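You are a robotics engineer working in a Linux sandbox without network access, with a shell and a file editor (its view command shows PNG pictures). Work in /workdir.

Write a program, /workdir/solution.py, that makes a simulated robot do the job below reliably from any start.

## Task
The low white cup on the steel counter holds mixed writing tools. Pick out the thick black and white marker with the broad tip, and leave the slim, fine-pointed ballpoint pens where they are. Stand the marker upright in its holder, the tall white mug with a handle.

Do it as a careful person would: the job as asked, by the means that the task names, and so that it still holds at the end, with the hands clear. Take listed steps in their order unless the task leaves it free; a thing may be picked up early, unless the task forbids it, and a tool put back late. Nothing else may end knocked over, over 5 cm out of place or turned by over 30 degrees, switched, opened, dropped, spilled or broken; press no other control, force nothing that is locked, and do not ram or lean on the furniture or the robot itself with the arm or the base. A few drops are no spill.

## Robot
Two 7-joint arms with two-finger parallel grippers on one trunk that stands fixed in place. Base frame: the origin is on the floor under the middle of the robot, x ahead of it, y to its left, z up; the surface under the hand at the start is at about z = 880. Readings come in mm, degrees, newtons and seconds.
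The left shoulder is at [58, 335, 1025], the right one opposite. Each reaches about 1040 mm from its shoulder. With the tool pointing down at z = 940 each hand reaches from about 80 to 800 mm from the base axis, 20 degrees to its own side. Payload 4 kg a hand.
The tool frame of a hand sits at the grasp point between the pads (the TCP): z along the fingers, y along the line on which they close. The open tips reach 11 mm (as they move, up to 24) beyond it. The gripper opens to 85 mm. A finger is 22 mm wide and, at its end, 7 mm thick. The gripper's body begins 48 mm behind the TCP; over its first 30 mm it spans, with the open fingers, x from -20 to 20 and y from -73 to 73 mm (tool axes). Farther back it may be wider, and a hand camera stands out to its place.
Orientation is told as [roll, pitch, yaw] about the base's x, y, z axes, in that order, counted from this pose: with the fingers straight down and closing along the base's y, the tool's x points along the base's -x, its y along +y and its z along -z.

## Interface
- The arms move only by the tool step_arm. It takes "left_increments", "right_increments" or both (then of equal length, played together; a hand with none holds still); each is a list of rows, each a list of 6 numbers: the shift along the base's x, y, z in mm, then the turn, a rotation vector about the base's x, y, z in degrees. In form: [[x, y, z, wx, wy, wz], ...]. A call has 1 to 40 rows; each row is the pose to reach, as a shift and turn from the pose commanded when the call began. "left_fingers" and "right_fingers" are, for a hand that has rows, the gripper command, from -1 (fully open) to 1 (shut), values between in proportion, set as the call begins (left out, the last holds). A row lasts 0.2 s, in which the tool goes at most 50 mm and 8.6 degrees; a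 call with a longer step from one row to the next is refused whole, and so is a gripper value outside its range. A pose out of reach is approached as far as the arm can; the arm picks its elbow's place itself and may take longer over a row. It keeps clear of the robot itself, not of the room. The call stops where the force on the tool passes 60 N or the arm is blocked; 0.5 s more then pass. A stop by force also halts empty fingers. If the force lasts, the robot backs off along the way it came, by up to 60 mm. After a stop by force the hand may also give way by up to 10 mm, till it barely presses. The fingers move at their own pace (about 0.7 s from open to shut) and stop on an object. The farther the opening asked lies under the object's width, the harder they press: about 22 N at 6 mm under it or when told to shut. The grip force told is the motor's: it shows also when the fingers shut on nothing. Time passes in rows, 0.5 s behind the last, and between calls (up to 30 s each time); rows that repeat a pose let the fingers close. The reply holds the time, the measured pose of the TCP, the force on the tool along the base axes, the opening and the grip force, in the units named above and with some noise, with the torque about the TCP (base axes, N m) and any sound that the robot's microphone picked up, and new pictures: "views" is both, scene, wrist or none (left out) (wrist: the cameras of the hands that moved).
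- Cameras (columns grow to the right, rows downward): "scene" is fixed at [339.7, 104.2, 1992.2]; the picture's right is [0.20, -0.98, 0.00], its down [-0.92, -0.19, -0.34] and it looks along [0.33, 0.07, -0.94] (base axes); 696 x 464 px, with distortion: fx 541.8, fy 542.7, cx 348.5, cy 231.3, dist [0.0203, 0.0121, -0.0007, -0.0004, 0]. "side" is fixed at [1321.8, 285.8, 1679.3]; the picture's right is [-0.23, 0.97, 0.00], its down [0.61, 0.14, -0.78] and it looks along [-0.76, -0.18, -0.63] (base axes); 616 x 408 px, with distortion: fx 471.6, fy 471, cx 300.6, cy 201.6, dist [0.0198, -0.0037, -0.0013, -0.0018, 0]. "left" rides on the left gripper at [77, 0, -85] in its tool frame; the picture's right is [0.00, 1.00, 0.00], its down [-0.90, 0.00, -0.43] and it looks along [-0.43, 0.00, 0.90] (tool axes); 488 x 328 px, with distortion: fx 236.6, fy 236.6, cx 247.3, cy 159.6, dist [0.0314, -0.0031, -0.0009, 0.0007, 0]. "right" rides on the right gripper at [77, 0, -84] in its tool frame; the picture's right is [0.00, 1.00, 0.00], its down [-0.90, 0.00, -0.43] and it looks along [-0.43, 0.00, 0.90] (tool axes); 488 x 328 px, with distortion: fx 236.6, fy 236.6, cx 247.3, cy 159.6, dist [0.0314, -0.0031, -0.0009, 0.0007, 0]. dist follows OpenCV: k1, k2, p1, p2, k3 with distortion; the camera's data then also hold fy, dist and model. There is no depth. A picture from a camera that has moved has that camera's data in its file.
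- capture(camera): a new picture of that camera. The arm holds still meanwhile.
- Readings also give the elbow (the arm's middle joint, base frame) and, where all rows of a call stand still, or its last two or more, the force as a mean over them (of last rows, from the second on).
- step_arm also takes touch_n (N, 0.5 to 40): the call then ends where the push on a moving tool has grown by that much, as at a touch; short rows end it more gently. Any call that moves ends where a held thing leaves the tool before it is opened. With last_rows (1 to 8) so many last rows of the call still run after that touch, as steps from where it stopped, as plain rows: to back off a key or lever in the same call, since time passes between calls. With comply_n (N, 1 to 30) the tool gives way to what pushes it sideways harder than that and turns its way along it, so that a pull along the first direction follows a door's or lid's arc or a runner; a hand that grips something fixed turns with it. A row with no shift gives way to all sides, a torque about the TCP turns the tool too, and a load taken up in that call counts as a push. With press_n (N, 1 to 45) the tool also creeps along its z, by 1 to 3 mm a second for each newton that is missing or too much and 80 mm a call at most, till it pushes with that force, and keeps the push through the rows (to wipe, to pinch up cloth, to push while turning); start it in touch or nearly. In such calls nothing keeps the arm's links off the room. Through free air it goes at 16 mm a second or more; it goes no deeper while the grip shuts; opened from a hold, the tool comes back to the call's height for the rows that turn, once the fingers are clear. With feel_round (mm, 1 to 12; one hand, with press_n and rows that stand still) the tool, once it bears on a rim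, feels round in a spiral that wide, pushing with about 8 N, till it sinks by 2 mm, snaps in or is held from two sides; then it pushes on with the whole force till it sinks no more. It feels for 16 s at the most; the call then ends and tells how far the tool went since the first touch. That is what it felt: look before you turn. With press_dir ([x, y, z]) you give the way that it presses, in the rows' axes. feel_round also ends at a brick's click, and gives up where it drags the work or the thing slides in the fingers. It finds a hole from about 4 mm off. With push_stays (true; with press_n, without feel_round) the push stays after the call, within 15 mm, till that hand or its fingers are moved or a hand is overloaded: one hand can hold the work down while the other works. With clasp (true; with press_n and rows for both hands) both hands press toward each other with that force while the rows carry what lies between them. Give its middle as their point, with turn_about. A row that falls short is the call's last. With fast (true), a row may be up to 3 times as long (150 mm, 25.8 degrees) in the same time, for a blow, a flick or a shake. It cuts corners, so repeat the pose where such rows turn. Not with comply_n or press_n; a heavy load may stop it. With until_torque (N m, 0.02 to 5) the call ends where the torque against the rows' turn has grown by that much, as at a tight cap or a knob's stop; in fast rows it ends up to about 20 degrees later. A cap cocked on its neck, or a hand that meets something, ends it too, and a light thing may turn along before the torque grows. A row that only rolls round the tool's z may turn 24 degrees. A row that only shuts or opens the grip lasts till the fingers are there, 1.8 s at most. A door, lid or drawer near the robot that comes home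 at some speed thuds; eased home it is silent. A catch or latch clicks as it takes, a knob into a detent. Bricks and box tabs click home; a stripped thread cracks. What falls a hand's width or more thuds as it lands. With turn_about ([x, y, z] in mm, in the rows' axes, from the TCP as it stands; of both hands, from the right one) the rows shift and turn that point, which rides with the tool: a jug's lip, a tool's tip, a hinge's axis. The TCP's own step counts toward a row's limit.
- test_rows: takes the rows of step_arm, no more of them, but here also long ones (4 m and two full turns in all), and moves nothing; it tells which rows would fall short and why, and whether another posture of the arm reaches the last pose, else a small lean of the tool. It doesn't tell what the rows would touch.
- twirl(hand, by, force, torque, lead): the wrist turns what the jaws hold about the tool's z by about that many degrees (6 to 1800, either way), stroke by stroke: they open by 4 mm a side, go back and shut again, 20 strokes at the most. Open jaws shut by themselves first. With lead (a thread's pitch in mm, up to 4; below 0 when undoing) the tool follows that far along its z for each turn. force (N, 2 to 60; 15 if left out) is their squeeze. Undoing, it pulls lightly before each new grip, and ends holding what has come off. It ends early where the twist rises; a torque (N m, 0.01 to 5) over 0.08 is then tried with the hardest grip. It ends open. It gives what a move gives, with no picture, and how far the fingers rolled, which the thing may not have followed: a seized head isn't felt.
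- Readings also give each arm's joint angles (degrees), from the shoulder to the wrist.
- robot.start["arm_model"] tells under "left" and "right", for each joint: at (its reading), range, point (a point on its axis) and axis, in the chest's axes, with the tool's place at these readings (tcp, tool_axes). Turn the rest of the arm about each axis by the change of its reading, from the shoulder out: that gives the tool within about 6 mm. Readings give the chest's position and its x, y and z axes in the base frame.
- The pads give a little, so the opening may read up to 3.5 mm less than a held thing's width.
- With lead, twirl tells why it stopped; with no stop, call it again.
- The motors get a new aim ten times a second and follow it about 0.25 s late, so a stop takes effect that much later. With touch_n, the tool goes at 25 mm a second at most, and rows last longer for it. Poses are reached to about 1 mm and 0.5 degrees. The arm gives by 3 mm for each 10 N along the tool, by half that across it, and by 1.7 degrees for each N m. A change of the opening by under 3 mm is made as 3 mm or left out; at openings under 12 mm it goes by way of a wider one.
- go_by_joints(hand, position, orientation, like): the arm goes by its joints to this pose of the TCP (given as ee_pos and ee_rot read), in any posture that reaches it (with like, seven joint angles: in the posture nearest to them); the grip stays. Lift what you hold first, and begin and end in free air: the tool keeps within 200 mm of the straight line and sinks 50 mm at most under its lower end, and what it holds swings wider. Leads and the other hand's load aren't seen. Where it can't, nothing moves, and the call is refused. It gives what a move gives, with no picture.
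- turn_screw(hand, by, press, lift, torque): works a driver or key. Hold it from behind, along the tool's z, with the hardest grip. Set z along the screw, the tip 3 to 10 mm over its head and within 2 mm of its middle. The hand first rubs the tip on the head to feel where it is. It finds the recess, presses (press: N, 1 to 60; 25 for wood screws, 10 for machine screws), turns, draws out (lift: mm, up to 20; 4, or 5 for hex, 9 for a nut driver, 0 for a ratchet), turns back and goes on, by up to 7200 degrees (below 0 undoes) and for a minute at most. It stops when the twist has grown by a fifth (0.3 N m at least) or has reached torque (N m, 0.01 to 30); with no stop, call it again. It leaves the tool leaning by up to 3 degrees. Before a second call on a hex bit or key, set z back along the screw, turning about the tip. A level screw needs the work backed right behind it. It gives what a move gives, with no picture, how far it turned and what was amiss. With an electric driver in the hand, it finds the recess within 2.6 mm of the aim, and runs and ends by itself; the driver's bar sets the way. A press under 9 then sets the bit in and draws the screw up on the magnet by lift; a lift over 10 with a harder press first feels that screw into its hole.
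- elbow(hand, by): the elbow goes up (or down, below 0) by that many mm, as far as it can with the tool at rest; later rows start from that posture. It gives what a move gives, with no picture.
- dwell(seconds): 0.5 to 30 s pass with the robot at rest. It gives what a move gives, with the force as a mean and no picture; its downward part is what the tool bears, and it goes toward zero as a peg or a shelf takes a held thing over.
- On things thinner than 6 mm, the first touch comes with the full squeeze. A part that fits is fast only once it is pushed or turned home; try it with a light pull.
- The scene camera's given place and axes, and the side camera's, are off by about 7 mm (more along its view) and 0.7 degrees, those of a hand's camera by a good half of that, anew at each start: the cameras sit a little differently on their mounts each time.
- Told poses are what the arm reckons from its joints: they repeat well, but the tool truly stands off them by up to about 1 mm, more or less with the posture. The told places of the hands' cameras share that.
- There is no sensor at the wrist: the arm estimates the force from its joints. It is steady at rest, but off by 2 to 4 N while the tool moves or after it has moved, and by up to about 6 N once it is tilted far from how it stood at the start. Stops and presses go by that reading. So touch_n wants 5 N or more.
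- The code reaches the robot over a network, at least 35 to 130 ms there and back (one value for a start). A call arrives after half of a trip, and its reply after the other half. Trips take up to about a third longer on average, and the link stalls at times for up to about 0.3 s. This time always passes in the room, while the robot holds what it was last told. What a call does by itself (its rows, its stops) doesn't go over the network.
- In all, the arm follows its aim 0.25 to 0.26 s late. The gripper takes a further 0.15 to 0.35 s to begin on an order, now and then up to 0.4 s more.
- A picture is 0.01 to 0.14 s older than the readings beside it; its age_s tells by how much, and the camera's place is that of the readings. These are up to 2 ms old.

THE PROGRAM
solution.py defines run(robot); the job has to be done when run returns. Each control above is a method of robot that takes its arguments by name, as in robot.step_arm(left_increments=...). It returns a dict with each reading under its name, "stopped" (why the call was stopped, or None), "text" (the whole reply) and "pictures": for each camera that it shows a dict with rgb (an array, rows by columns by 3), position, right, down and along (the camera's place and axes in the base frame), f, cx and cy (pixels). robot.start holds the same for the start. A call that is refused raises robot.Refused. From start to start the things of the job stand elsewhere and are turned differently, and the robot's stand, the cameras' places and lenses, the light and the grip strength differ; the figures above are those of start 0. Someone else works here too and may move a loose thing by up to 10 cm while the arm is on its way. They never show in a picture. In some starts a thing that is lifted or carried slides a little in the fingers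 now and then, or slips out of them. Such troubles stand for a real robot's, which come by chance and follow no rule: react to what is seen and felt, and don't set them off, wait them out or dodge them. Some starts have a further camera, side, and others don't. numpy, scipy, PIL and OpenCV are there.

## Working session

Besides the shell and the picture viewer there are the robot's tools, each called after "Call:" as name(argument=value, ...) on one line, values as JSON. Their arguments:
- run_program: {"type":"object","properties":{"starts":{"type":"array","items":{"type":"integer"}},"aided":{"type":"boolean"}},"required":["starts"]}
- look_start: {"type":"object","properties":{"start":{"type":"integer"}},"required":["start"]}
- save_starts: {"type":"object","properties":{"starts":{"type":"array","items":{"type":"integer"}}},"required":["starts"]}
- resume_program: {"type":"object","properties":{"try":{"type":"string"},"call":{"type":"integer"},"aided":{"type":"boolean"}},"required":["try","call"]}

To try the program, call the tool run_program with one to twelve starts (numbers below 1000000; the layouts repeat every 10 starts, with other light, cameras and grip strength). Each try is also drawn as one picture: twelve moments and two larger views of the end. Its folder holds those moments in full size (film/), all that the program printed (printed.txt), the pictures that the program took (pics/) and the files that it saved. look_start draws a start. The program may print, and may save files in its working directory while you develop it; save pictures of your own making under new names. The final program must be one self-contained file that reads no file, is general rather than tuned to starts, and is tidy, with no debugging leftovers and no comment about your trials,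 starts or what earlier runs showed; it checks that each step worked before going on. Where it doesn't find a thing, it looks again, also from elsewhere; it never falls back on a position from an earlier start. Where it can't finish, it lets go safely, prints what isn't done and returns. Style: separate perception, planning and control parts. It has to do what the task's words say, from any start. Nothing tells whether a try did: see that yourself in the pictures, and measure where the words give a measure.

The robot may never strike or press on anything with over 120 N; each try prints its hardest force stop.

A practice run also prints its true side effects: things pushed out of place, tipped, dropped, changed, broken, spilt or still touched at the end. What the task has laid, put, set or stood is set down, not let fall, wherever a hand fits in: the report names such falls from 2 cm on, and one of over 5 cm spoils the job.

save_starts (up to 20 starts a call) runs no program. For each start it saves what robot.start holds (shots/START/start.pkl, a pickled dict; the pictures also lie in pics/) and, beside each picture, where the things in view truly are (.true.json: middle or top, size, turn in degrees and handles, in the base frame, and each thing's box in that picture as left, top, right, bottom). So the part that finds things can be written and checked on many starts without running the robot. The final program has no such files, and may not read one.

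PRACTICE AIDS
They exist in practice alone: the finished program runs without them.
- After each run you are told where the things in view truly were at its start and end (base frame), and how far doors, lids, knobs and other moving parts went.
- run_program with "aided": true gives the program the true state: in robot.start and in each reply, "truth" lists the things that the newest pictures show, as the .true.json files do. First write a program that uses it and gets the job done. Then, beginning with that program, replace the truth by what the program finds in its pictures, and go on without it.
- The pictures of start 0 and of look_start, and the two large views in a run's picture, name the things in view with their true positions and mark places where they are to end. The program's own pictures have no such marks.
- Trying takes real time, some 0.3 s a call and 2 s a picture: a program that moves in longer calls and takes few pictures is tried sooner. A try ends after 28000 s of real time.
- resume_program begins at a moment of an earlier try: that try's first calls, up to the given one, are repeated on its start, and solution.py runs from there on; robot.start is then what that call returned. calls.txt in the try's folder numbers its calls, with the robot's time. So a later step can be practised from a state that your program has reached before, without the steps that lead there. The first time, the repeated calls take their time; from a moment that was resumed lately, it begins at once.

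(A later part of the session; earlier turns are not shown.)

```bash
cd /workdir/dev && cat p4.py && cat dbg.py && cat build.sh
```

```text
# ================================= Control =================================

# Most mm and degrees to a row.
BRISK, STEADY, SLOW = (40.0, 8.0), (22.0, 5.0), (5.0, 2.0)


class Setback(Exception):
    """A step didn't work, and the job has to be taken up again by looking."""


class Hand:
    def __init__(self, robot, side):
        self.robot, self.side, self.reading = robot, side, robot.start
        self.mount = np.zeros(6)

    @property
    def pose(self):
        rotation = Rotation.from_euler("xyz", self.reading[f"{self.side}_ee_rot"], degrees=True)
        return Pose(np.array(self.reading[f"{self.side}_ee_pos"], float), rotation.as_matrix() @ TOOL_DOWN)

    @property
    def opening(self):
        return self.reading[f"{self.side}_grip_width"]

    def _row(self, goal):
        pose = self.pose
        return np.r_[goal.at - pose.at, Rotation.from_matrix(goal.axes @ pose.axes.T).as_rotvec(degrees=True)]

    def _step(self, rows, **options):
        self.reading = self.robot.step_arm(**{f"{self.side}_increments": np.array(rows).tolist()}, **options)

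    def reaches(self, *poses):
        reply = self.robot.test_rows(**{f"{self.side}_increments": [self._row(pose).tolist() for pose in poses]})
        return "fall short" not in reply["text"]

    def move(self, goal, pace=STEADY, **options):
        """Goes straight to a pose, easing in and out, and tells whether it got there unhindered."""
        for _ in range(4):
            row = self._row(goal)
            steps = max(np.linalg.norm(row[:3]) / pace[0], np.linalg.norm(row[3:]) / pace[1])
            speeds = np.r_[0.3, 0.7, np.ones(max(int(np.ceil(steps)) - 2, 0)), 0.7, 0.3, 0]
            self._step(np.outer(np.cumsum(speeds) / speeds.sum(), row)[:40], **options)
            if self.reading["stopped"]:
                return False
            left = self._row(goal)
            if np.linalg.norm(left[:3]) < 3 and np.linalg.norm(left[3:]) < 2:
                return True
        return False

    def go(self, goal, pace=STEADY, **options):
        if not self.move(goal, pace, **options):
            raise Setback(f"the {self.side} hand didn't get to its place: {self.reading['stopped'] or 'out of reach'}")

    def set_fingers(self, opening):
        self._step(np.zeros((4, 6)), **{f"{self.side}_fingers": 1 - 2 * opening / WIDE_OPENING})

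    def look(self):
        self._step(np.zeros((1, 6)), views="wrist")
        return View(self.reading["pictures"][self.side], self.pose, self.opening).corrected(self.mount).masked()

    def go_by_joints(self, goal):
        """Through free air into an easy posture."""
        orientation = Rotation.from_matrix(goal.axes @ TOOL_DOWN).as_euler("xyz", degrees=True)
        self.reading = self.robot.go_by_joints(hand=self.side, position=goal.at.tolist(),
                                               orientation=orientation.tolist(), like=EASY_POSTURE)

    def look_from(self, pose, pace=BRISK):
        self.go(pose, pace)
        return self.look()

    def holds_marker(self):
        return 11 < self.opening < 25


class Job:
    def __init__(self, robot):
        self.hand, self.idle_hand = Hand(robot, "right"), Hand(robot, "left")
        self.mug = None
        self.held = None
        self.way_back = []

    def do(self):
        self.get_ready()
        for _ in range(5):
            try:
                if self.held is None:
                    marker = self.survey()
                    if stands_in(marker, self.mug):
                        return
                    self.pick(marker)
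                self.stand_in_mug()
                return
            except Setback as setback:
                print(f"Trying again: {setback}.")
                self.withdraw()
        raise Setback("the tries are used up")

    def get_ready(self):
        """Takes the idle hand out of the way, turns the working hand's camera outward and calibrates it."""
        idle = self.idle_hand.pose
        self.idle_hand.go(idle.shifted(np.maximum([0, 430, 1130] - idle.at, 0) * [0, 1, 1]), BRISK)
        self.hand.go_by_joints(survey_poses()[0])
        view = self.hand.look()
        self.hand.mount, _ = fit_mount([view], guess_mount(view))

    def survey(self, with_marker=True):
        """Looks over the counter until it has seen the mug and, if asked, the marker."""
        views, mug, marker = [], None, None
        for pose in survey_poses():
            if not self.hand.reaches(pose):
                continue
            views = views[-2:] + [self.hand.look_from(pose, BRISK if with_marker else STEADY)]
            if len(views) < 2:
                continue
            if mug is None and (mug := find_vessel(views, MUG_SHAPE)):
                self.mug = mug
                marker = marker or (find_marker_in(mug, views) if with_marker else None)
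            if with_marker and marker is None:
                marker = find_marker(views)
            if mug and (marker or not with_marker):
                return marker
        raise Setback(f"the {'marker' if mug else 'mug'} wasn't found")

    def pick(self, seen):
        middle = seen.point(MARKER_LENGTH / 2)
        views = [self.hand.look_from(pose) for pose in poses_to_see(middle, 1070)]
        marker = find_marker(views)
        if marker is None:
            raise Setback("the marker isn't where it was seen")
        obstacles = mug_points(self.mug)
        if cup := find_vessel(views, CUP_SHAPE, near=marker.point(MARKER_LENGTH / 2)):
            obstacles = np.r_[obstacles, wall_points(cup), find_pens(views, cup)]
        grasps = itertools.islice(plan_grasps(marker, obstacles, self.mug), 30)
        grasp = next((g for g in grasps if self.hand.reaches(*g.way_in(marker), *g.way_out(marker))), None)
        if grasp is None:
            raise Setback("the hand can't get at the marker")
        note("grasp", grasp, marker, cup)

        above, start, _ = grasp.way_in(marker)
        self.hand.go(above)
        self.way_back = [above]
        marker = self.check_marker(marker, views, self.hand.look_from(start, STEADY))
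        self.way_back = [start, above]
        self.hand.set_fingers(PICK_OPENING)
        self.hand.go(grasp.way_in(marker)[1], SLOW)
        self.hand.go(grasp.pose(marker), SLOW, touch_n=8)
        marker = self.check_marker(marker, views, self.hand.look())
        self.hand.go(grasp.pose(marker).shifted(1.0 * UP), SLOW)
        self.hand.set_fingers(27)
        self.hand.set_fingers(0)
        if not self.hand.holds_marker():
            self.hand.set_fingers(PICK_OPENING)
            raise Setback("the fingers shut on something other than the marker")
        note("shut", self.hand.look())
        self.held, self.way_back = grasp.held(), []
        loose, clear = grasp.way_out(marker)
        self.hand.go(loose, SLOW)
        self.hand.go(clear)
        note("lifted", self.hand.look())
        self.check_grip()

    def check_marker(self, marker, views, view):
        """Adds a closer picture to the views and refines the marker's place, if it is still there."""
        views.append(view)
        mount, marker = fit_mount(views, self.hand.mount, fit(views, marker, MARKER_SPREAD))
        note("refined", marker, mount, [agreement(v.corrected(mount), marker) for v in views])
        if min(agreement(v.corrected(mount), marker) for v in views) < 0.45:
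            raise Setback("the marker has moved")
        self.hand.mount = mount
        views[:] = [v.corrected(mount) for v in views]
        return marker

    def check_grip(self):
        if not self.hand.holds_marker():
            self.held = None
            raise Setback("the marker slipped out of the fingers")

    def carry(self, place, heading, tip_height=42.0):
        tip = np.r_[place[:2], self.mug.rim[2] + tip_height]
        self.hand.move(within_reach(standing(self.held, tip, heading)))
        self.check_grip()

    def find_mug_closely(self, heading):
        views = []
        for back, aside in ((135, 35), (80, -15)):
            self.carry(self.mug.rim - back * level(heading) + aside * level(heading + 90), heading)
            views.append(self.hand.look())
        return find_vessel(views, MUG_SHAPE, near=self.mug.rim)

    def stand_in_mug(self):
        for _ in range(3):
            heading, expected = bearing_of(self.mug.rim), self.mug.rim
            mug = self.find_mug_closely(heading)
            note("mug", mug)
            if mug is None:
                self.survey(with_marker=False)
                continue
            self.mug = mug
            if np.linalg.norm(mug.rim - expected) < 30:
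                break
        else:
            raise Setback("the mug isn't where it was seen")

        self.carry(self.mug.rim, heading)
        self.way_back = [self.hand.pose]
        self.hand.move(set_down_pose(self.held, self.mug, heading).shifted(50 * UP), SLOW, touch_n=6)
        self.check_grip()
        view = self.hand.look()
        mug = fit([view], self.mug, np.array([5.0, 5.0, 0.0]), reaches=(4, 2.5, 1.5))
        note("in", mug, agreement(view, mug), self.hand.reading["stopped"])
        if self.held.to_base(self.hand.pose).point(MARKER_LENGTH)[2] > mug.rim[2] - 20 or agreement(view, mug) < 0.35:
            raise Setback("the marker didn't enter the mug")
        self.mug = mug
        down = set_down_pose(self.held, self.mug, heading)
        self.hand.move(down.shifted(-7 * UP), (3.0, 2.0), touch_n=5)
        note("down", down.at, self.hand.pose.at, self.hand.reading["stopped"])
        self.hand.set_fingers(RELEASE_OPENING)
        self.held = None
        pose = self.hand.pose
        self.hand.go(pose.shifted(50 * UP - 20 * level(heading)), SLOW)
        self.way_back = []
        self.hand.go(pose.shifted(120 * UP - 80 * level(heading)), right_fingers=-1)
        views = [self.hand.look_from(pose) for pose in poses_to_see(self.mug.rim, 1125)]
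        self.mug = find_vessel(views, MUG_SHAPE, near=self.mug.rim) or self.mug
        marker = find_marker_in(self.mug, views)
        note("end", marker, marker and second_best(views, marker))
        if marker is None or not stands_in(marker, self.mug):
            raise Setback("the marker isn't seen standing in the mug")

    def withdraw(self):
        """Backs out the way the hand came and rises clear of the things on the counter."""
        for pose in self.way_back:
            self.hand.move(pose)
        self.way_back = []
        pose = self.hand.pose
        self.hand.move(within_reach(pose.shifted(max(1120 - pose.at[2], 0) * UP)))
        if self.held is None or not self.hand.holds_marker():
            self.held = None
            self.hand.set_fingers(WIDE_OPENING)


def run(robot):
    job = Job(robot)
    try:
        job.do()
        print("Done: the marker stands in the mug.")
    except (Setback, robot.Refused) as trouble:
        print(f"Not done: the marker isn't standing in the mug, because {trouble}.")


# ---- development logging ----
import pickle as _pickle, time as _time
_LOG, _NOTES = [], []
def note(*a):
    def f(x):
        if isinstance(x, Marker): return f"Marker({x.point(70).round(1)}, yaw {np.degrees(np.arctan2(x.axis[1], x.axis[0])):.1f} el {np.degrees(np.arcsin(x.axis[2])):.1f})"
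        if isinstance(x, View): return "view"
        if isinstance(x, Vessel): return f"Vessel({x.rim.round(1)})"
        if isinstance(x, (list, np.ndarray)): return str(np.round(x, 2))
        if isinstance(x, float): return f"{x:.2f}"
        return str(x)[:110]
    _NOTES.append(f"[{len(_LOG) - 1}] " + " ".join(f(x) for x in a))
    if _LOG: _LOG[-1]["tag"] = a[0]
class _Spy:
    def __init__(s, robot): s._r = robot
    def __getattr__(s, n):
        f = getattr(s._r, n)
        if n in ("start", "Refused") or not callable(f): return f
        def g(**k):
            r = f(**k)
            if n != "test_rows": _LOG.append(dict(r, call=n, args=k))
            elif "fall short" in r["text"]: _NOTES.append("test_rows: " + r["text"][:200])
            return r
        return g
_run = run
def run(robot):
    _LOG.append(robot.start)
    try: _run(_Spy(robot))
    finally:
        _pickle.dump(_LOG, open("log.pkl", "wb")); open("notes.txt", "w").write("\n".join(_NOTES) + "\n")
#!/bin/sh
cd /workdir/dev; cat p1.py p2.py p3.py p4.py dbg.py > sol.py; [ -n "$1" ] && cat "$1" >> sol.py; cp sol.py ../solution.py
```

```bash
cd /workdir/dev && cat p1.py
```

```text
"""Takes the marker out of the cup of pens and stands it in the mug.

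Lengths are in mm and angles in degrees. Places are in the base frame unless told otherwise.
"""
import copy
import itertools
from dataclasses import dataclass

import cv2
import numpy as np
from scipy.optimize import least_squares
from scipy.signal import fftconvolve
from scipy.spatial.transform import Rotation

UP = np.array([0.0, 0.0, 1.0])
COUNTER_Z = 880.0
WORK_AREA = np.array([[300.0, -640.0], [1060.0, 520.0]])

# The marker by distance from its blunt end: white plug, black cap, white barrel, black grip, tip.
MARKER_LENGTH = 140.0
CAP, BARREL, GRIP = (3.0, 24.0), (24.0, 91.0), (91.0, 126.0)
PLUG_RADIUS, CAP_RADIUS, BARREL_RADIUS, GRIP_RADIUS = 5.8, 8.5, 7.7, 8.4

# Outer and inner radius of the rim, and its height over the counter.
MUG_SHAPE = (42.0, 37.7, 112.5)
CUP_SHAPE = (47.4, 43.1, 57.5)
MUG_DEPTH = 106.5

# Straight edges of a wide open pad in the tool frame, y counted outward from half the opening.
PAD_EDGES = np.array([[(11.9, 1.6, -23.0), (11.9, 1.6, 2.0)],
                      [(11.9, 6.7, -23.0), (11.9, 6.7, 2.0)],
                      [(-10.3, 0.3, -23.0), (-10.3, 0.3, 4.0)],
                      [(-7.0, 0.3, 11.0), (7.0, 0.3, 11.0)],
                      [(11.9, 2.6, 7.5), (11.9, 5.8, 7.5)]])
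# How far a hand camera usually sits off its told place (three shifts, three turns).
MOUNT_SPREAD = np.array([2.5, 2.5, 4.5, 0.3, 0.3, 0.3])
# How far a guess at the marker usually is off (three shifts, two turns).
MARKER_SPREAD = np.array([10.0, 10.0, 10.0, 8.0, 8.0])


# ================================ Geometry ================================

def dot(a, b):
    return np.sum(a * b, axis=-1, keepdims=True)


def unit(v):
    v = np.asarray(v, float)
    return v / np.maximum(np.sqrt(dot(v, v)), 1e-9)


def across(v, axis):
    """The part of v at right angles to a unit axis."""
    return v - dot(v, axis) * axis


def turn(degrees):
    return Rotation.from_rotvec(degrees, degrees=True).as_matrix()


def angle_between(a, b):
    return np.degrees(np.arccos(np.clip(dot(unit(a), unit(b))[..., 0], -1, 1)))


def grid(*axes):
    """All combinations of the given values, one to a row."""
    return np.stack(np.meshgrid(*axes, indexing="ij"), -1).reshape(-1, len(axes))


@dataclass
class Pose:
    """A place, and a rotation matrix whose columns are the axes there."""
    at: np.ndarray
    axes: np.ndarray

    def shifted(self, by):
        return Pose(self.at + by, self.axes)

    def to_base(self, points):
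        return self.at + points @ self.axes.T

    def to_local(self, points):
        return (points - self.at) @ self.axes


@dataclass
class Marker:
    """The blunt end and the unit axis from the tip to that end; both may hold many guesses at once."""
    end: np.ndarray
    axis: np.ndarray

    def __getitem__(self, index):
        return Marker(self.end[index], self.axis[index])

    def point(self, from_end):
        return self.end - from_end * self.axis

    def changed(self, by):
        """Shifted by by[:3] and swung about its middle by the two angles by[3:]."""
        first = unit(across(np.eye(3)[np.argmin(np.abs(self.axis))], self.axis))
        axis = unit(self.axis + np.radians(by[3]) * first + np.radians(by[4]) * np.cross(self.axis, first))
        return Marker(self.point(MARKER_LENGTH / 2) + by[:3] + axis * MARKER_LENGTH / 2, axis)

    def to_base(self, pose):
        return Marker(pose.to_base(self.end), self.axis @ pose.axes.T)

    def to_local(self, pose):
        return Marker(pose.to_local(self.end), self.axis @ pose.axes)

    def edges(self, view):
        """Its outline and the borders of its colours as a camera sees them."""
        end, axis, eye = self.end[..., None, :], self.axis[..., None, :], view.camera.at
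        radial = across(eye - end, axis) + 1e-6 * across(view.camera.axes[:, 1], axis)
        toward, aside = unit(radial), np.cross(axis, unit(radial))
        eye_off, eye_beyond = np.sqrt(dot(radial, radial)), dot(eye - end, axis)

        def circle(count, span):
            phi = np.radians((np.arange(count)[:, None] + 0.5) * span / count - span / 2)
            around = (np.cos(phi) * aside - np.sin(phi) * toward) * np.radians(span / count)
            return np.cos(phi) * toward + np.sin(phi) * aside, around

        def past_cap(points):
            """Whether the line of sight to points further down the marker misses the cap."""
            share = (eye_beyond + CAP[0]) / np.maximum(dot(eye - points, axis), 1e-6)
            offset = across(eye + share * (points - eye) - end, axis)
            return (eye_beyond < 0) | (dot(offset, offset) > CAP_RADIUS ** 2)

        pieces = []
        for part, radius, dark in ((CAP, CAP_RADIUS, True), (BARREL, BARREL_RADIUS, False), (GRIP, GRIP_RADIUS, True)):
            s = np.linspace(part[0] + 3, part[1] - 3, 7)[:, None]
            grazing = np.minimum(radius / eye_off, 1)
            for side in (-1, 1):
                out = grazing * toward + side * np.sqrt(1 - grazing ** 2) * aside
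                points = end - s * axis + radius * out
                seen = (eye_off > radius + 1) & (past_cap(points) | (part == CAP))
                pieces.append((points, (s[1] - s[0]) * axis, out if dark else -out, 1 if dark else 0.3, seen))
        out, around = circle(5, 110)
        for s, radius, white in ((CAP[1], CAP_RADIUS, -1), (GRIP[0], GRIP_RADIUS, 1), (GRIP[1], GRIP_RADIUS, -1)):
            points = end - s * axis + radius * out
            seen = (dot(out, eye - points) > 1) & (past_cap(points) | (s == CAP[1]))
            pieces.append((points, radius * around, white * axis, 1, seen))
        out, around = circle(12, 360)
        points = end - CAP[0] * (1 + dot(out, toward) * np.minimum(eye_off / PLUG_RADIUS, 1)) / 2 * axis + PLUG_RADIUS * out
        pieces.append((points, PLUG_RADIUS * around, -out, 1, eye_beyond > eye_off))
        points = end - CAP[0] * axis + CAP_RADIUS * out
        pieces.append((points, CAP_RADIUS * around, out, 1, (eye_beyond > 2 * eye_off) & (dot(out, eye - points) < 0)))
        return Edges.joined(pieces)


@dataclass
class Vessel:
    """An upright cup or mug, by the middle of its rim."""
    rim: np.ndarray
    outer: float
    inner: float

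    def changed(self, by):
        return Vessel(self.rim + by, self.outer, self.inner)

    def edges(self, view):
        out = level_circle(36)
        around = np.cross(UP, out) * 2 * np.pi / len(out)
        return Edges.joined([(self.rim + self.outer * out, self.outer * around, -out, 1, True),
                             (self.rim + self.inner * out, self.inner * around, out, 1, True)])


def level_circle(count):
    phi = np.arange(count) * 2 * np.pi / count
    return np.stack([np.cos(phi), np.sin(phi), 0 * phi], 1)


def finger_tip(opening):
    """How far the finger tips reach beyond the TCP."""
    return 24.0 - 13.0 * (opening / 85.0) ** 2.5


# =============================== Perception ===============================

def sample(image, uv):
    """Bilinear values of a one-channel image at pixels uv (..., 2); NaN outside it."""
    flat = np.nan_to_num(uv.reshape(-1, 2), nan=-9.0).astype(np.float32)
    padded = np.pad(flat, ((0, -len(flat) % 1024), (0, 0))).reshape(-1, 1024, 2)
    values = cv2.remap(image, padded, None, cv2.INTER_LINEAR, borderValue=float("nan"))
    return values.ravel()[:len(flat)].reshape(uv.shape[:-1])


class View:
    """A picture of a hand's camera, with the tool's pose and opening at that moment."""

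    def __init__(self, picture, tool, opening):
        self.tool, self.opening = tool, opening
        self.told = Pose(np.array(picture["position"], float),
                         np.array([picture[k] for k in ("right", "down", "along")], float).T)
        self.camera = self.told
        self.focal = np.array([picture["f"], picture.get("fy", picture["f"])], float)
        self.centre = np.array([picture["cx"], picture["cy"]], float)
        self.dist = np.array(picture.get("dist", np.zeros(5)), float)
        self.rgb = cv2.GaussianBlur(np.asarray(picture["rgb"], np.float32), (0, 0), 0.7)
        self.grey = self.rgb.mean(2)
        self.light = np.log(self.rgb.max(2) + 10)
        self.free = self._beside_fingers()

    def _beside_fingers(self):
        free = np.ones(self.grey.shape, np.float32)
        half, tip = self.opening / 2, finger_tip(self.opening)
        knuckle = grid((-19, 20), (half + 2, half + 25), (tip - 38,))
        finger = np.r_[grid((-12, 12), (half, half + 13), (tip, tip - 38)), knuckle]
        link = np.r_[grid((-19, 20), (15, 73), (-55,)), knuckle]
        for part, side in itertools.product((finger, link), (-1, 1)):
            corners = self.project(self.tool.to_base(part * [1, side, 1]))
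            cv2.fillConvexPoly(free, cv2.convexHull(np.rint(corners).astype(np.int32)), 0.0)
        return free

    def corrected(self, mount):
        """This view with its camera shifted by mount[:3] and turned by mount[3:], in its own axes."""
        other = copy.copy(self)
        other.camera = Pose(self.told.to_base(mount[:3]), self.told.axes @ turn(mount[3:]))
        return other

    def masked(self):
        """This view with the fingers masked where the corrected camera sees them."""
        other = copy.copy(self)
        other.free = self._beside_fingers()
        return other

    def unmasked(self):
        other = copy.copy(self)
        other.free = np.ones_like(self.free)
        return other

    def project(self, points):
        local = self.camera.to_local(points)
        x, y = np.moveaxis(np.clip(local[..., :2] / np.maximum(local[..., 2:], 1.0), -2.5, 2.5), -1, 0)
        k1, k2, p1, p2, k3 = self.dist
        r2 = np.minimum(x * x + y * y, 2.0)
        gain = 1 + r2 * (k1 + r2 * (k2 + r2 * k3))
        bent = np.stack([x * gain + 2 * p1 * x * y + p2 * (r2 + 2 * x * x),
                         y * gain + p1 * (r2 + 2 * y * y) + 2 * p2 * x * y], -1)
        return self.centre + self.focal * bent

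    def rays(self, uv):
        plain = ((np.asarray(uv, float) - self.centre) / self.focal).reshape(-1, 1, 2)
        plain = cv2.undistortPoints(plain, np.eye(3), self.dist).reshape(-1, 2)
        return unit(np.c_[plain, np.ones(len(plain))] @ self.camera.axes.T).reshape(*np.shape(uv)[:-1], 3)

    def on_level(self, uv, z):
        """Where the rays through pixels meet the level plane at height z."""
        rays = self.rays(uv)
        return self.camera.at + rays * (z - self.camera.at[2]) / np.minimum(rays[..., 2:], -1e-3)

    def shows(self, uv):
        return sample(self.free, uv) > 0.5

    def pixels_per_mm(self, points):
        return self.focal[0] / np.maximum(self.camera.to_local(points)[..., 2], 30.0)


# ----- laying known shapes on a picture's edges -----

@dataclass
class Edges:
    """Points on an outline. Each has the step to the next, the side that is brighter, how surely it is
    (polarity: from 0, either side may be, to 1) and whether the shape itself lets the camera see it."""
    points: np.ndarray
    steps: np.ndarray
    bright: np.ndarray
    polarity: np.ndarray
    seen: np.ndarray

    @staticmethod
    def joined(pieces):
        columns = zip(*(np.broadcast_arrays(*piece) for piece in pieces))
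        points, steps, bright, polarity, seen = (np.concatenate(column, axis=-2) for column in columns)
        return Edges(points, steps, bright, polarity[..., 0], seen[..., 0])

    def in_picture(self, view):
        """Pixels, unit normals toward the bright side, and how much each point counts (0: hidden)."""
        uv = view.project(self.points)
        step = view.project(self.points + 0.1 * self.steps) - uv
        normals = unit(step)[..., ::-1] * [1, -1]
        normals *= np.where(dot(normals, view.project(self.points + self.bright) - uv) < 0, -1, 1)
        pixels_apart = 10 * np.linalg.norm(step, axis=-1)
        return uv, normals, np.minimum(pixels_apart / 2, 1) * (self.seen & view.shows(uv))


def support(view, edges, slack):
    """How strongly the picture speaks for an outline that may be off by about slack mm."""
    uv, normals, counts = edges.in_picture(view)
    step = normals * np.maximum(slack * view.pixels_per_mm(edges.points), 1.2)[..., None]
    rise = np.nan_to_num(sample(view.light, uv + step) - sample(view.light, uv - step))
    liking = np.tanh(rise / 0.4)
    return np.sum(counts * (np.maximum(liking, (2 * edges.polarity - 1) * liking) - 0.3), axis=-1)


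def snap(view, edges, reach):
    """The picture's edge within reach pixels of each point: pixels, normals and weights (0: none)."""
    uv, normals, counts = edges.in_picture(view)
    steps = np.arange(-reach - 1.5, reach + 1.51, 0.5)
    lines = uv[:, None] + steps[:, None] * normals[:, None]
    beside = normals[:, None, ::-1] * [1, -1]
    profile = sum(sample(view.grey, lines + k * beside) for k in (-1, 0, 1)) / 3
    slope = np.nan_to_num(profile[:, 2:] - profile[:, :-2])
    slope = np.maximum(slope, (2 * edges.polarity[:, None] - 1) * slope)
    before, peak, after = slope[:, :-2], slope[:, 1:-1], slope[:, 2:]
    liked = np.where((peak >= before) & (peak > after), peak, 0) * np.exp(-0.7 * (steps[2:-2] / reach) ** 2)
    offsets = steps[2:-2] + 0.25 * np.clip((after - before) / np.maximum(2 * peak - before - after, 1e-6), -1, 1)
    offset = np.take_along_axis(offsets, liked.argmax(1)[:, None], 1)
    return uv + offset * normals, normals, counts * np.clip((liked.max(1) - 1.5) / 6, 0, 1)


def misses(view, edges, snapped):
    """Weighted pixel distances from the model's edges to the picture's."""
    targets, normals, weights = snapped
    return weights * dot(view.project(edges.points) - targets, normals)[:, 0]


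def agreement(view, shape):
    """The share of a shape's edges that lie on edges of the picture; low where little of it shows."""
    edges = shape.edges(view)
    uv, _, counts = edges.in_picture(view)
    targets, _, weights = snap(view, edges, 3)
    close = np.linalg.norm(targets - uv, axis=1) < 0.8 + 0.5 * view.pixels_per_mm(edges.points)
    return np.sum(counts * (close & (weights > 0.2 * counts))) / max(counts.sum(), 20)


def fit(views, shape, spread, reaches=(6, 4, 2.5, 1.5)):
    """Lays a shape on the edges in the pictures; spread tells how freely each of its measures may change."""
    for reach in reaches:
        outlines = [shape.edges(view) for view in views]
        snapped = [snap(view, edges, max(2, round(reach * view.pixels_per_mm(edges.points).mean())))
                   for view, edges in zip(views, outlines)]

        def residuals(by):
            moved = shape.changed(by * spread)
            return np.concatenate([misses(view, moved.edges(view), s) for view, s in zip(views, snapped)] + [0.5 * by])

        by = least_squares(residuals, np.zeros(len(spread)), loss="soft_l1", f_scale=0.5, max_nfev=12).x
        shape = shape.changed(by * spread)
    return shape


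# ----- the hand's camera -----

def pad_edges(view):
    pieces = []
    for side, ends in itertools.product((-1, 1), PAD_EDGES):
        a, b = view.tool.to_base((ends + [0, view.opening / 2, 0]) * [1, side, 1])
        count = 2 + round(np.linalg.norm(b - a) / 4.2)
        pieces.append((np.linspace(a, b, count), (b - a) / (count - 1), UP, 0, True))
    return Edges.joined(pieces)


def guess_mount(view):
    """The camera's shift that best lays the outline of the wide open pads on its picture."""
    shifts = grid(np.arange(-9, 9.1, 0.6), np.arange(-9, 9.1, 0.6), np.arange(-15, 15.1, 3))
    edges = pad_edges(view)
    edges.points = edges.points - (shifts @ view.told.axes.T)[:, None]
    return np.r_[shifts[np.argmax(support(view.corrected(np.zeros(6)).unmasked(), edges, 0.6))], np.zeros(3)]


def fit_mount(views, mount, marker=None):
    """How the camera truly sits on the hand, from the wide open pads and, if given, the marker. Refines both."""
    wide = [view.unmasked() for view in views if view.opening > 80]

    def outlines(mount, marker):
        pairs = [(view.corrected(mount), pad_edges(view)) for view in wide]
        return pairs + [(view, marker.edges(view)) for view in (v.corrected(mount) for v in views) if marker]

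    for reach in (4, 3, 2, 2):
        snapped = [snap(view, edges, reach) for view, edges in outlines(mount, marker)]

        def residuals(x):
            pairs = outlines(x[:6], marker and marker.changed(x[6:]))
            parts = [misses(view, edges, s) for (view, edges), s in zip(pairs, snapped)]
            pads = np.concatenate(parts[:len(wide)]) / len(wide)
            return np.concatenate([pads, *parts[len(wide):], 0.5 * x / np.r_[MOUNT_SPREAD, MARKER_SPREAD]])

        x = least_squares(residuals, np.r_[mount, np.zeros(5)], loss="soft_l1", f_scale=0.5, max_nfev=12).x
        mount, marker = x[:6], marker and marker.changed(x[6:])
    return mount, marker
```

```bash
cd /workdir/dev && cat p2.py
```

```text
# ----- the marker -----

def on_counter(points):
    return np.all((points[..., :2] > WORK_AREA[0]) & (points[..., :2] < WORK_AREA[1]), axis=-1)


def dark_spots(view):
    """Pixels in the middle of dark patches about as wide as the marker."""
    spots = []
    for sigma in (2.2, 3.6, 6.0):
        depth = cv2.GaussianBlur(view.light, (0, 0), 2 * sigma) - cv2.GaussianBlur(view.light, (0, 0), sigma)
        deepest = depth >= cv2.dilate(depth, np.ones((int(2 * sigma) | 1,) * 2))
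        spots.append(np.argwhere(deepest & (depth > 0.06) & (view.free > 0))[:, ::-1])
    spots = np.concatenate(spots).astype(float)
    return spots[on_counter(view.on_level(spots, COUNTER_Z + 60))]


def white_bars(view):
    """Both ends (n, 2, 2) of the white bars that have a dark patch at either end, the clearest first."""
    spots = dark_spots(view)
    a, b = (spots[index] for index in np.triu_indices(len(spots), 1))
    scale = view.pixels_per_mm(view.on_level((a + b) / 2, COUNTER_Z + 60))
    length = np.linalg.norm(b - a, axis=1) / scale
    a, b, scale = (part[(length > 30) & (length < 150)] for part in (a, b, scale))
    shares = np.linspace(0, 1, 60)
    profile = sample(view.light, a[:, None] + shares[:, None] * (b - a)[:, None])
    dark, bright = np.maximum(profile[:, 0], profile[:, -1]), np.percentile(profile[:, 20:40], 15, axis=1)
    white = profile > (bright - 0.45)[:, None]
    first, last = white.argmax(1), len(shares) - 1 - white[:, ::-1].argmax(1)
    ends = a[:, None] + shares[np.c_[first, last]][..., None] * (b - a)[:, None]
    aside = unit(b - a)[:, ::-1] * [1, -1] * 13 * scale[:, None]
    middle = a[:, None] + shares[20:40, None] * (b - a)[:, None]
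    surround = np.nan_to_num([sample(view.light, middle + side * aside[:, None]).mean(1) for side in (-1, 1)], nan=9)
    narrow = np.clip(bright - surround.max(0), 0, 0.5)
    kept = np.flatnonzero((bright - dark > 0.7) & (white.sum(1) == last - first + 1))
    return ends[kept[np.argsort(-(bright - dark + 2 * narrow)[kept])][:120]]


def marker_guesses(view_a, bars_a, view_b, bars_b):
    """Markers whose barrel would make one bar in each of two pictures."""
    rays_a = view_a.rays(bars_a)[:, None]
    rays_b = view_b.rays(np.r_[bars_b, bars_b[:, ::-1]])[None]
    base, cos = view_b.camera.at - view_a.camera.at, dot(rays_a, rays_b)
    sine_squared = np.maximum(1 - cos ** 2, 1e-4)
    on_a = view_a.camera.at + rays_a * (dot(base, rays_a) - cos * dot(base, rays_b)) / sine_squared
    on_b = view_b.camera.at + rays_b * (cos * dot(base, rays_a) - dot(base, rays_b)) / sine_squared
    ends = (on_a + on_b) / 2
    length = np.linalg.norm(ends[..., 0, :] - ends[..., 1, :], axis=-1)
    height = ends[..., 2] - COUNTER_Z
    likely = (np.linalg.norm(on_a - on_b, axis=-1) < 9) & (height > -10) & (height < 170)
    ends = ends[likely.all(-1) & (np.abs(length - (BARREL[1] - BARREL[0])) < 14)]
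    ends = np.r_[ends, ends[:, ::-1]]
    axis = unit(ends[:, 0] - ends[:, 1])
    toward = unit(across((view_a.camera.at + view_b.camera.at) / 2 - ends[:, 0], axis))
    return Marker(ends.mean(1) - CAP_RADIUS * toward + np.mean(BARREL) * axis, axis)


def second_best(views, shape):
    """How well the shape agrees with the second best of the pictures."""
    return sorted(agreement(view, shape) for view in views)[-2]


def showing(views, shape):
    """The pictures in which a good part of the shape would show."""
    return [view for view in views if shape.edges(view).in_picture(view)[2].sum() > 12]


def best_fit(views, guesses, spread, enough, plausible=lambda shape: True):
    """Of several guesses at a shape, the fitted one that two pictures bear out best, or None."""
    found = []
    for guess in guesses:
        usable = showing(views, guess)
        if len(usable) >= 2:
            shape = fit(usable, guess, spread)
            if second_best(usable, shape) >= enough and plausible(shape):
                found.append((sum(support(view, shape.edges(view), 1.5) for view in views), shape))
    return max(found, key=lambda item: item[0])[1] if found else None


def likeliest(views, guesses, slack, count):
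    """The few best supported among many marker guesses, no two of them alike."""
    scores = sum(support(view, guesses.edges(view), slack) for view in views)
    chosen = []
    while len(chosen) < count and np.max(scores, initial=0) > 0:
        best = guesses[np.argmax(scores)]
        chosen.append(best)
        scores[(np.linalg.norm(guesses.end - best.end, axis=1) < 3 * slack)
               & (angle_between(guesses.axis, best.axis) < 4 * slack)] = 0
    return chosen


def find_marker(views):
    """The marker, where at least two of the pictures show it, or None."""
    sightings = [(view, bars) for view in views if len(bars := white_bars(view))]
    guesses = [marker_guesses(*a, *b) for a, b in itertools.combinations(sightings, 2)]
    if not sum(len(guess.end) for guess in guesses):
        return None
    guesses = Marker(np.concatenate([g.end for g in guesses]), np.concatenate([g.axis for g in guesses]))
    return best_fit(views, likeliest(views, guesses, 4.0, 5), MARKER_SPREAD, 0.55)


def find_held_marker(view, held):
    """Where the marker now lies between the pads (tool frame), given where it lay before; or None."""
    view = view.unmasked()
    sideways = np.array([0.0, 1.0, 0.0])

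    def moved(changes):
        swing, down, aside = changes.T[..., None]
        axis = np.cos(np.radians(swing)) * held.axis + np.sin(np.radians(swing)) * np.cross(sideways, held.axis)
        from_end = held.end @ held.axis
        return Marker(held.point(from_end) + (from_end - down) * axis + aside * np.cross(sideways, axis), axis)

    def refined(guess):
        marker = fit([view], guess.to_base(view.tool), MARKER_SPREAD / 3, reaches=(2.5, 1.5))
        return support(view, marker.edges(view), 1.0), agreement(view, marker), marker.to_local(view.tool)

    still = refined(held)
    guesses = moved(grid(np.arange(-69, 70, 3), np.arange(-12, 33, 4), np.arange(-10, 10.1, 1.25)))
    found = [refined(guess.to_local(view.tool)) for guess in likeliest([view], guesses.to_base(view.tool), 1.5, 3)]
    score, agreed, marker = max(found + [(still[0] + 4, *still[1:])], key=lambda item: item[0])
    return marker if agreed > 0.5 else None


def upper_contrast(view, marker):
    """How much brighter the barrel looks than the black part above it (log ratio)."""
    border, into_barrel = (BARREL[0], 1) if marker.axis[2] > 0 else (BARREL[1], -1)
    toward = unit(across(view.camera.at - marker.end, marker.axis))
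    steps = into_barrel * np.arange(5, 17, 2)[:, None]
    white, black = (sample(view.light, view.project(marker.point(border + s) + 7 * toward)) for s in (steps, -steps))
    return np.median(white) - np.median(black)


def find_marker_in(mug, views):
    """The marker standing in the mug, or None."""
    tips = mug.rim + np.c_[grid(*[np.arange(-30, 31, 10)] * 2), np.full(49, -MUG_DEPTH)]
    tips = tips[np.linalg.norm((tips - mug.rim)[:, :2], axis=1) < mug.inner]
    rests = mug.rim + (mug.inner - CAP_RADIUS) * level_circle(48)
    axis = unit(rests[:, None] - tips).reshape(-1, 3)
    tips = np.tile(tips, (len(rests), 1))
    guesses = Marker(np.r_[tips + MARKER_LENGTH * axis, tips], np.r_[axis, -axis])
    return best_fit(views, likeliest(views, guesses, 3.0, 5), MARKER_SPREAD, 0.45,
                    lambda marker: sum(upper_contrast(view, marker) > 0.7 for view in views) >= 2)


# ----- the mug, the cup and the pens -----

def find_vessel(views, shape, near=None, within=160.0):
    """A cup or mug of the given shape that two of the pictures show, or None."""
    outer, inner, height = shape
    low, high = WORK_AREA if near is None else (near[:2] - within - outer, near[:2] + within + outer)
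    cell = 2.0
    xs, ys = np.arange(low[0], high[0], cell), np.arange(low[1], high[1], cell)
    level = grid(xs, ys, [COUNTER_Z + height]).reshape(len(xs), len(ys), 3)
    offsets = cell * np.arange(-int(outer / cell) - 2, int(outer / cell) + 3)
    offsets = offsets[:, None] + 1j * offsets
    ring = (np.abs(offsets) > inner - 2) & (np.abs(offsets) < outer + 2)
    ring = ring / ring.sum()
    radial, covered = 0, 0
    for view in views:
        uv = view.project(level)
        shown = view.shows(uv)
        along_x, along_y = np.gradient(np.where(shown, sample(view.light, uv), np.nan))
        slope = np.nan_to_num(along_x + 1j * along_y)
        radial = radial + slope ** 2 / (np.abs(slope) ** 2 + 0.04 ** 2)
        covered = covered + shown
    scores = fftconvolve(radial, ring * np.exp(-2j * np.angle(offsets)), "same").real
    scores /= np.maximum(fftconvolve(covered, ring, "same"), 1.6)
    guesses = []
    while len(guesses) < 3 and scores.max() > 0.15:
        rim = level.reshape(-1, 3)[scores.argmax()]
        guesses.append(Vessel(rim, outer, inner))
        scores[np.linalg.norm(level - rim, axis=-1) < outer] = 0
    return best_fit(views, guesses, np.full(3, 8.0), 0.45, lambda vessel: abs(vessel.rim[2] - COUNTER_Z - height) < 12)


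def find_pens(views, cup):
    """Points on the pens that lean in the cup, found by their coloured caps."""
    spots = cup.rim + grid(np.arange(-110, 111, 3), np.arange(-110, 111, 3), np.arange(15, 100, 3))
    votes, seen_by = np.zeros((2, len(spots))), np.zeros(len(spots))
    for view in views:
        red, green, blue = np.moveaxis(np.log(view.rgb + 10), -1, 0)
        uv = view.project(spots)
        shown = view.shows(uv)
        votes += shown & np.array([sample(red - green, uv) > 0.45, sample(blue - red, uv) > 0.35])
        seen_by += shown
    caps = spots[(seen_by >= 2) & (votes.max(0) == seen_by)]
    crossing = (cup.rim + np.r_[cup.rim[:2], COUNTER_Z]) / 2
    points = (caps + np.linspace(-0.05, 0.7, 16)[:, None, None] * (crossing - caps)).reshape(-1, 3)
    return np.unique(np.round(points / 4), axis=0) * 4
```

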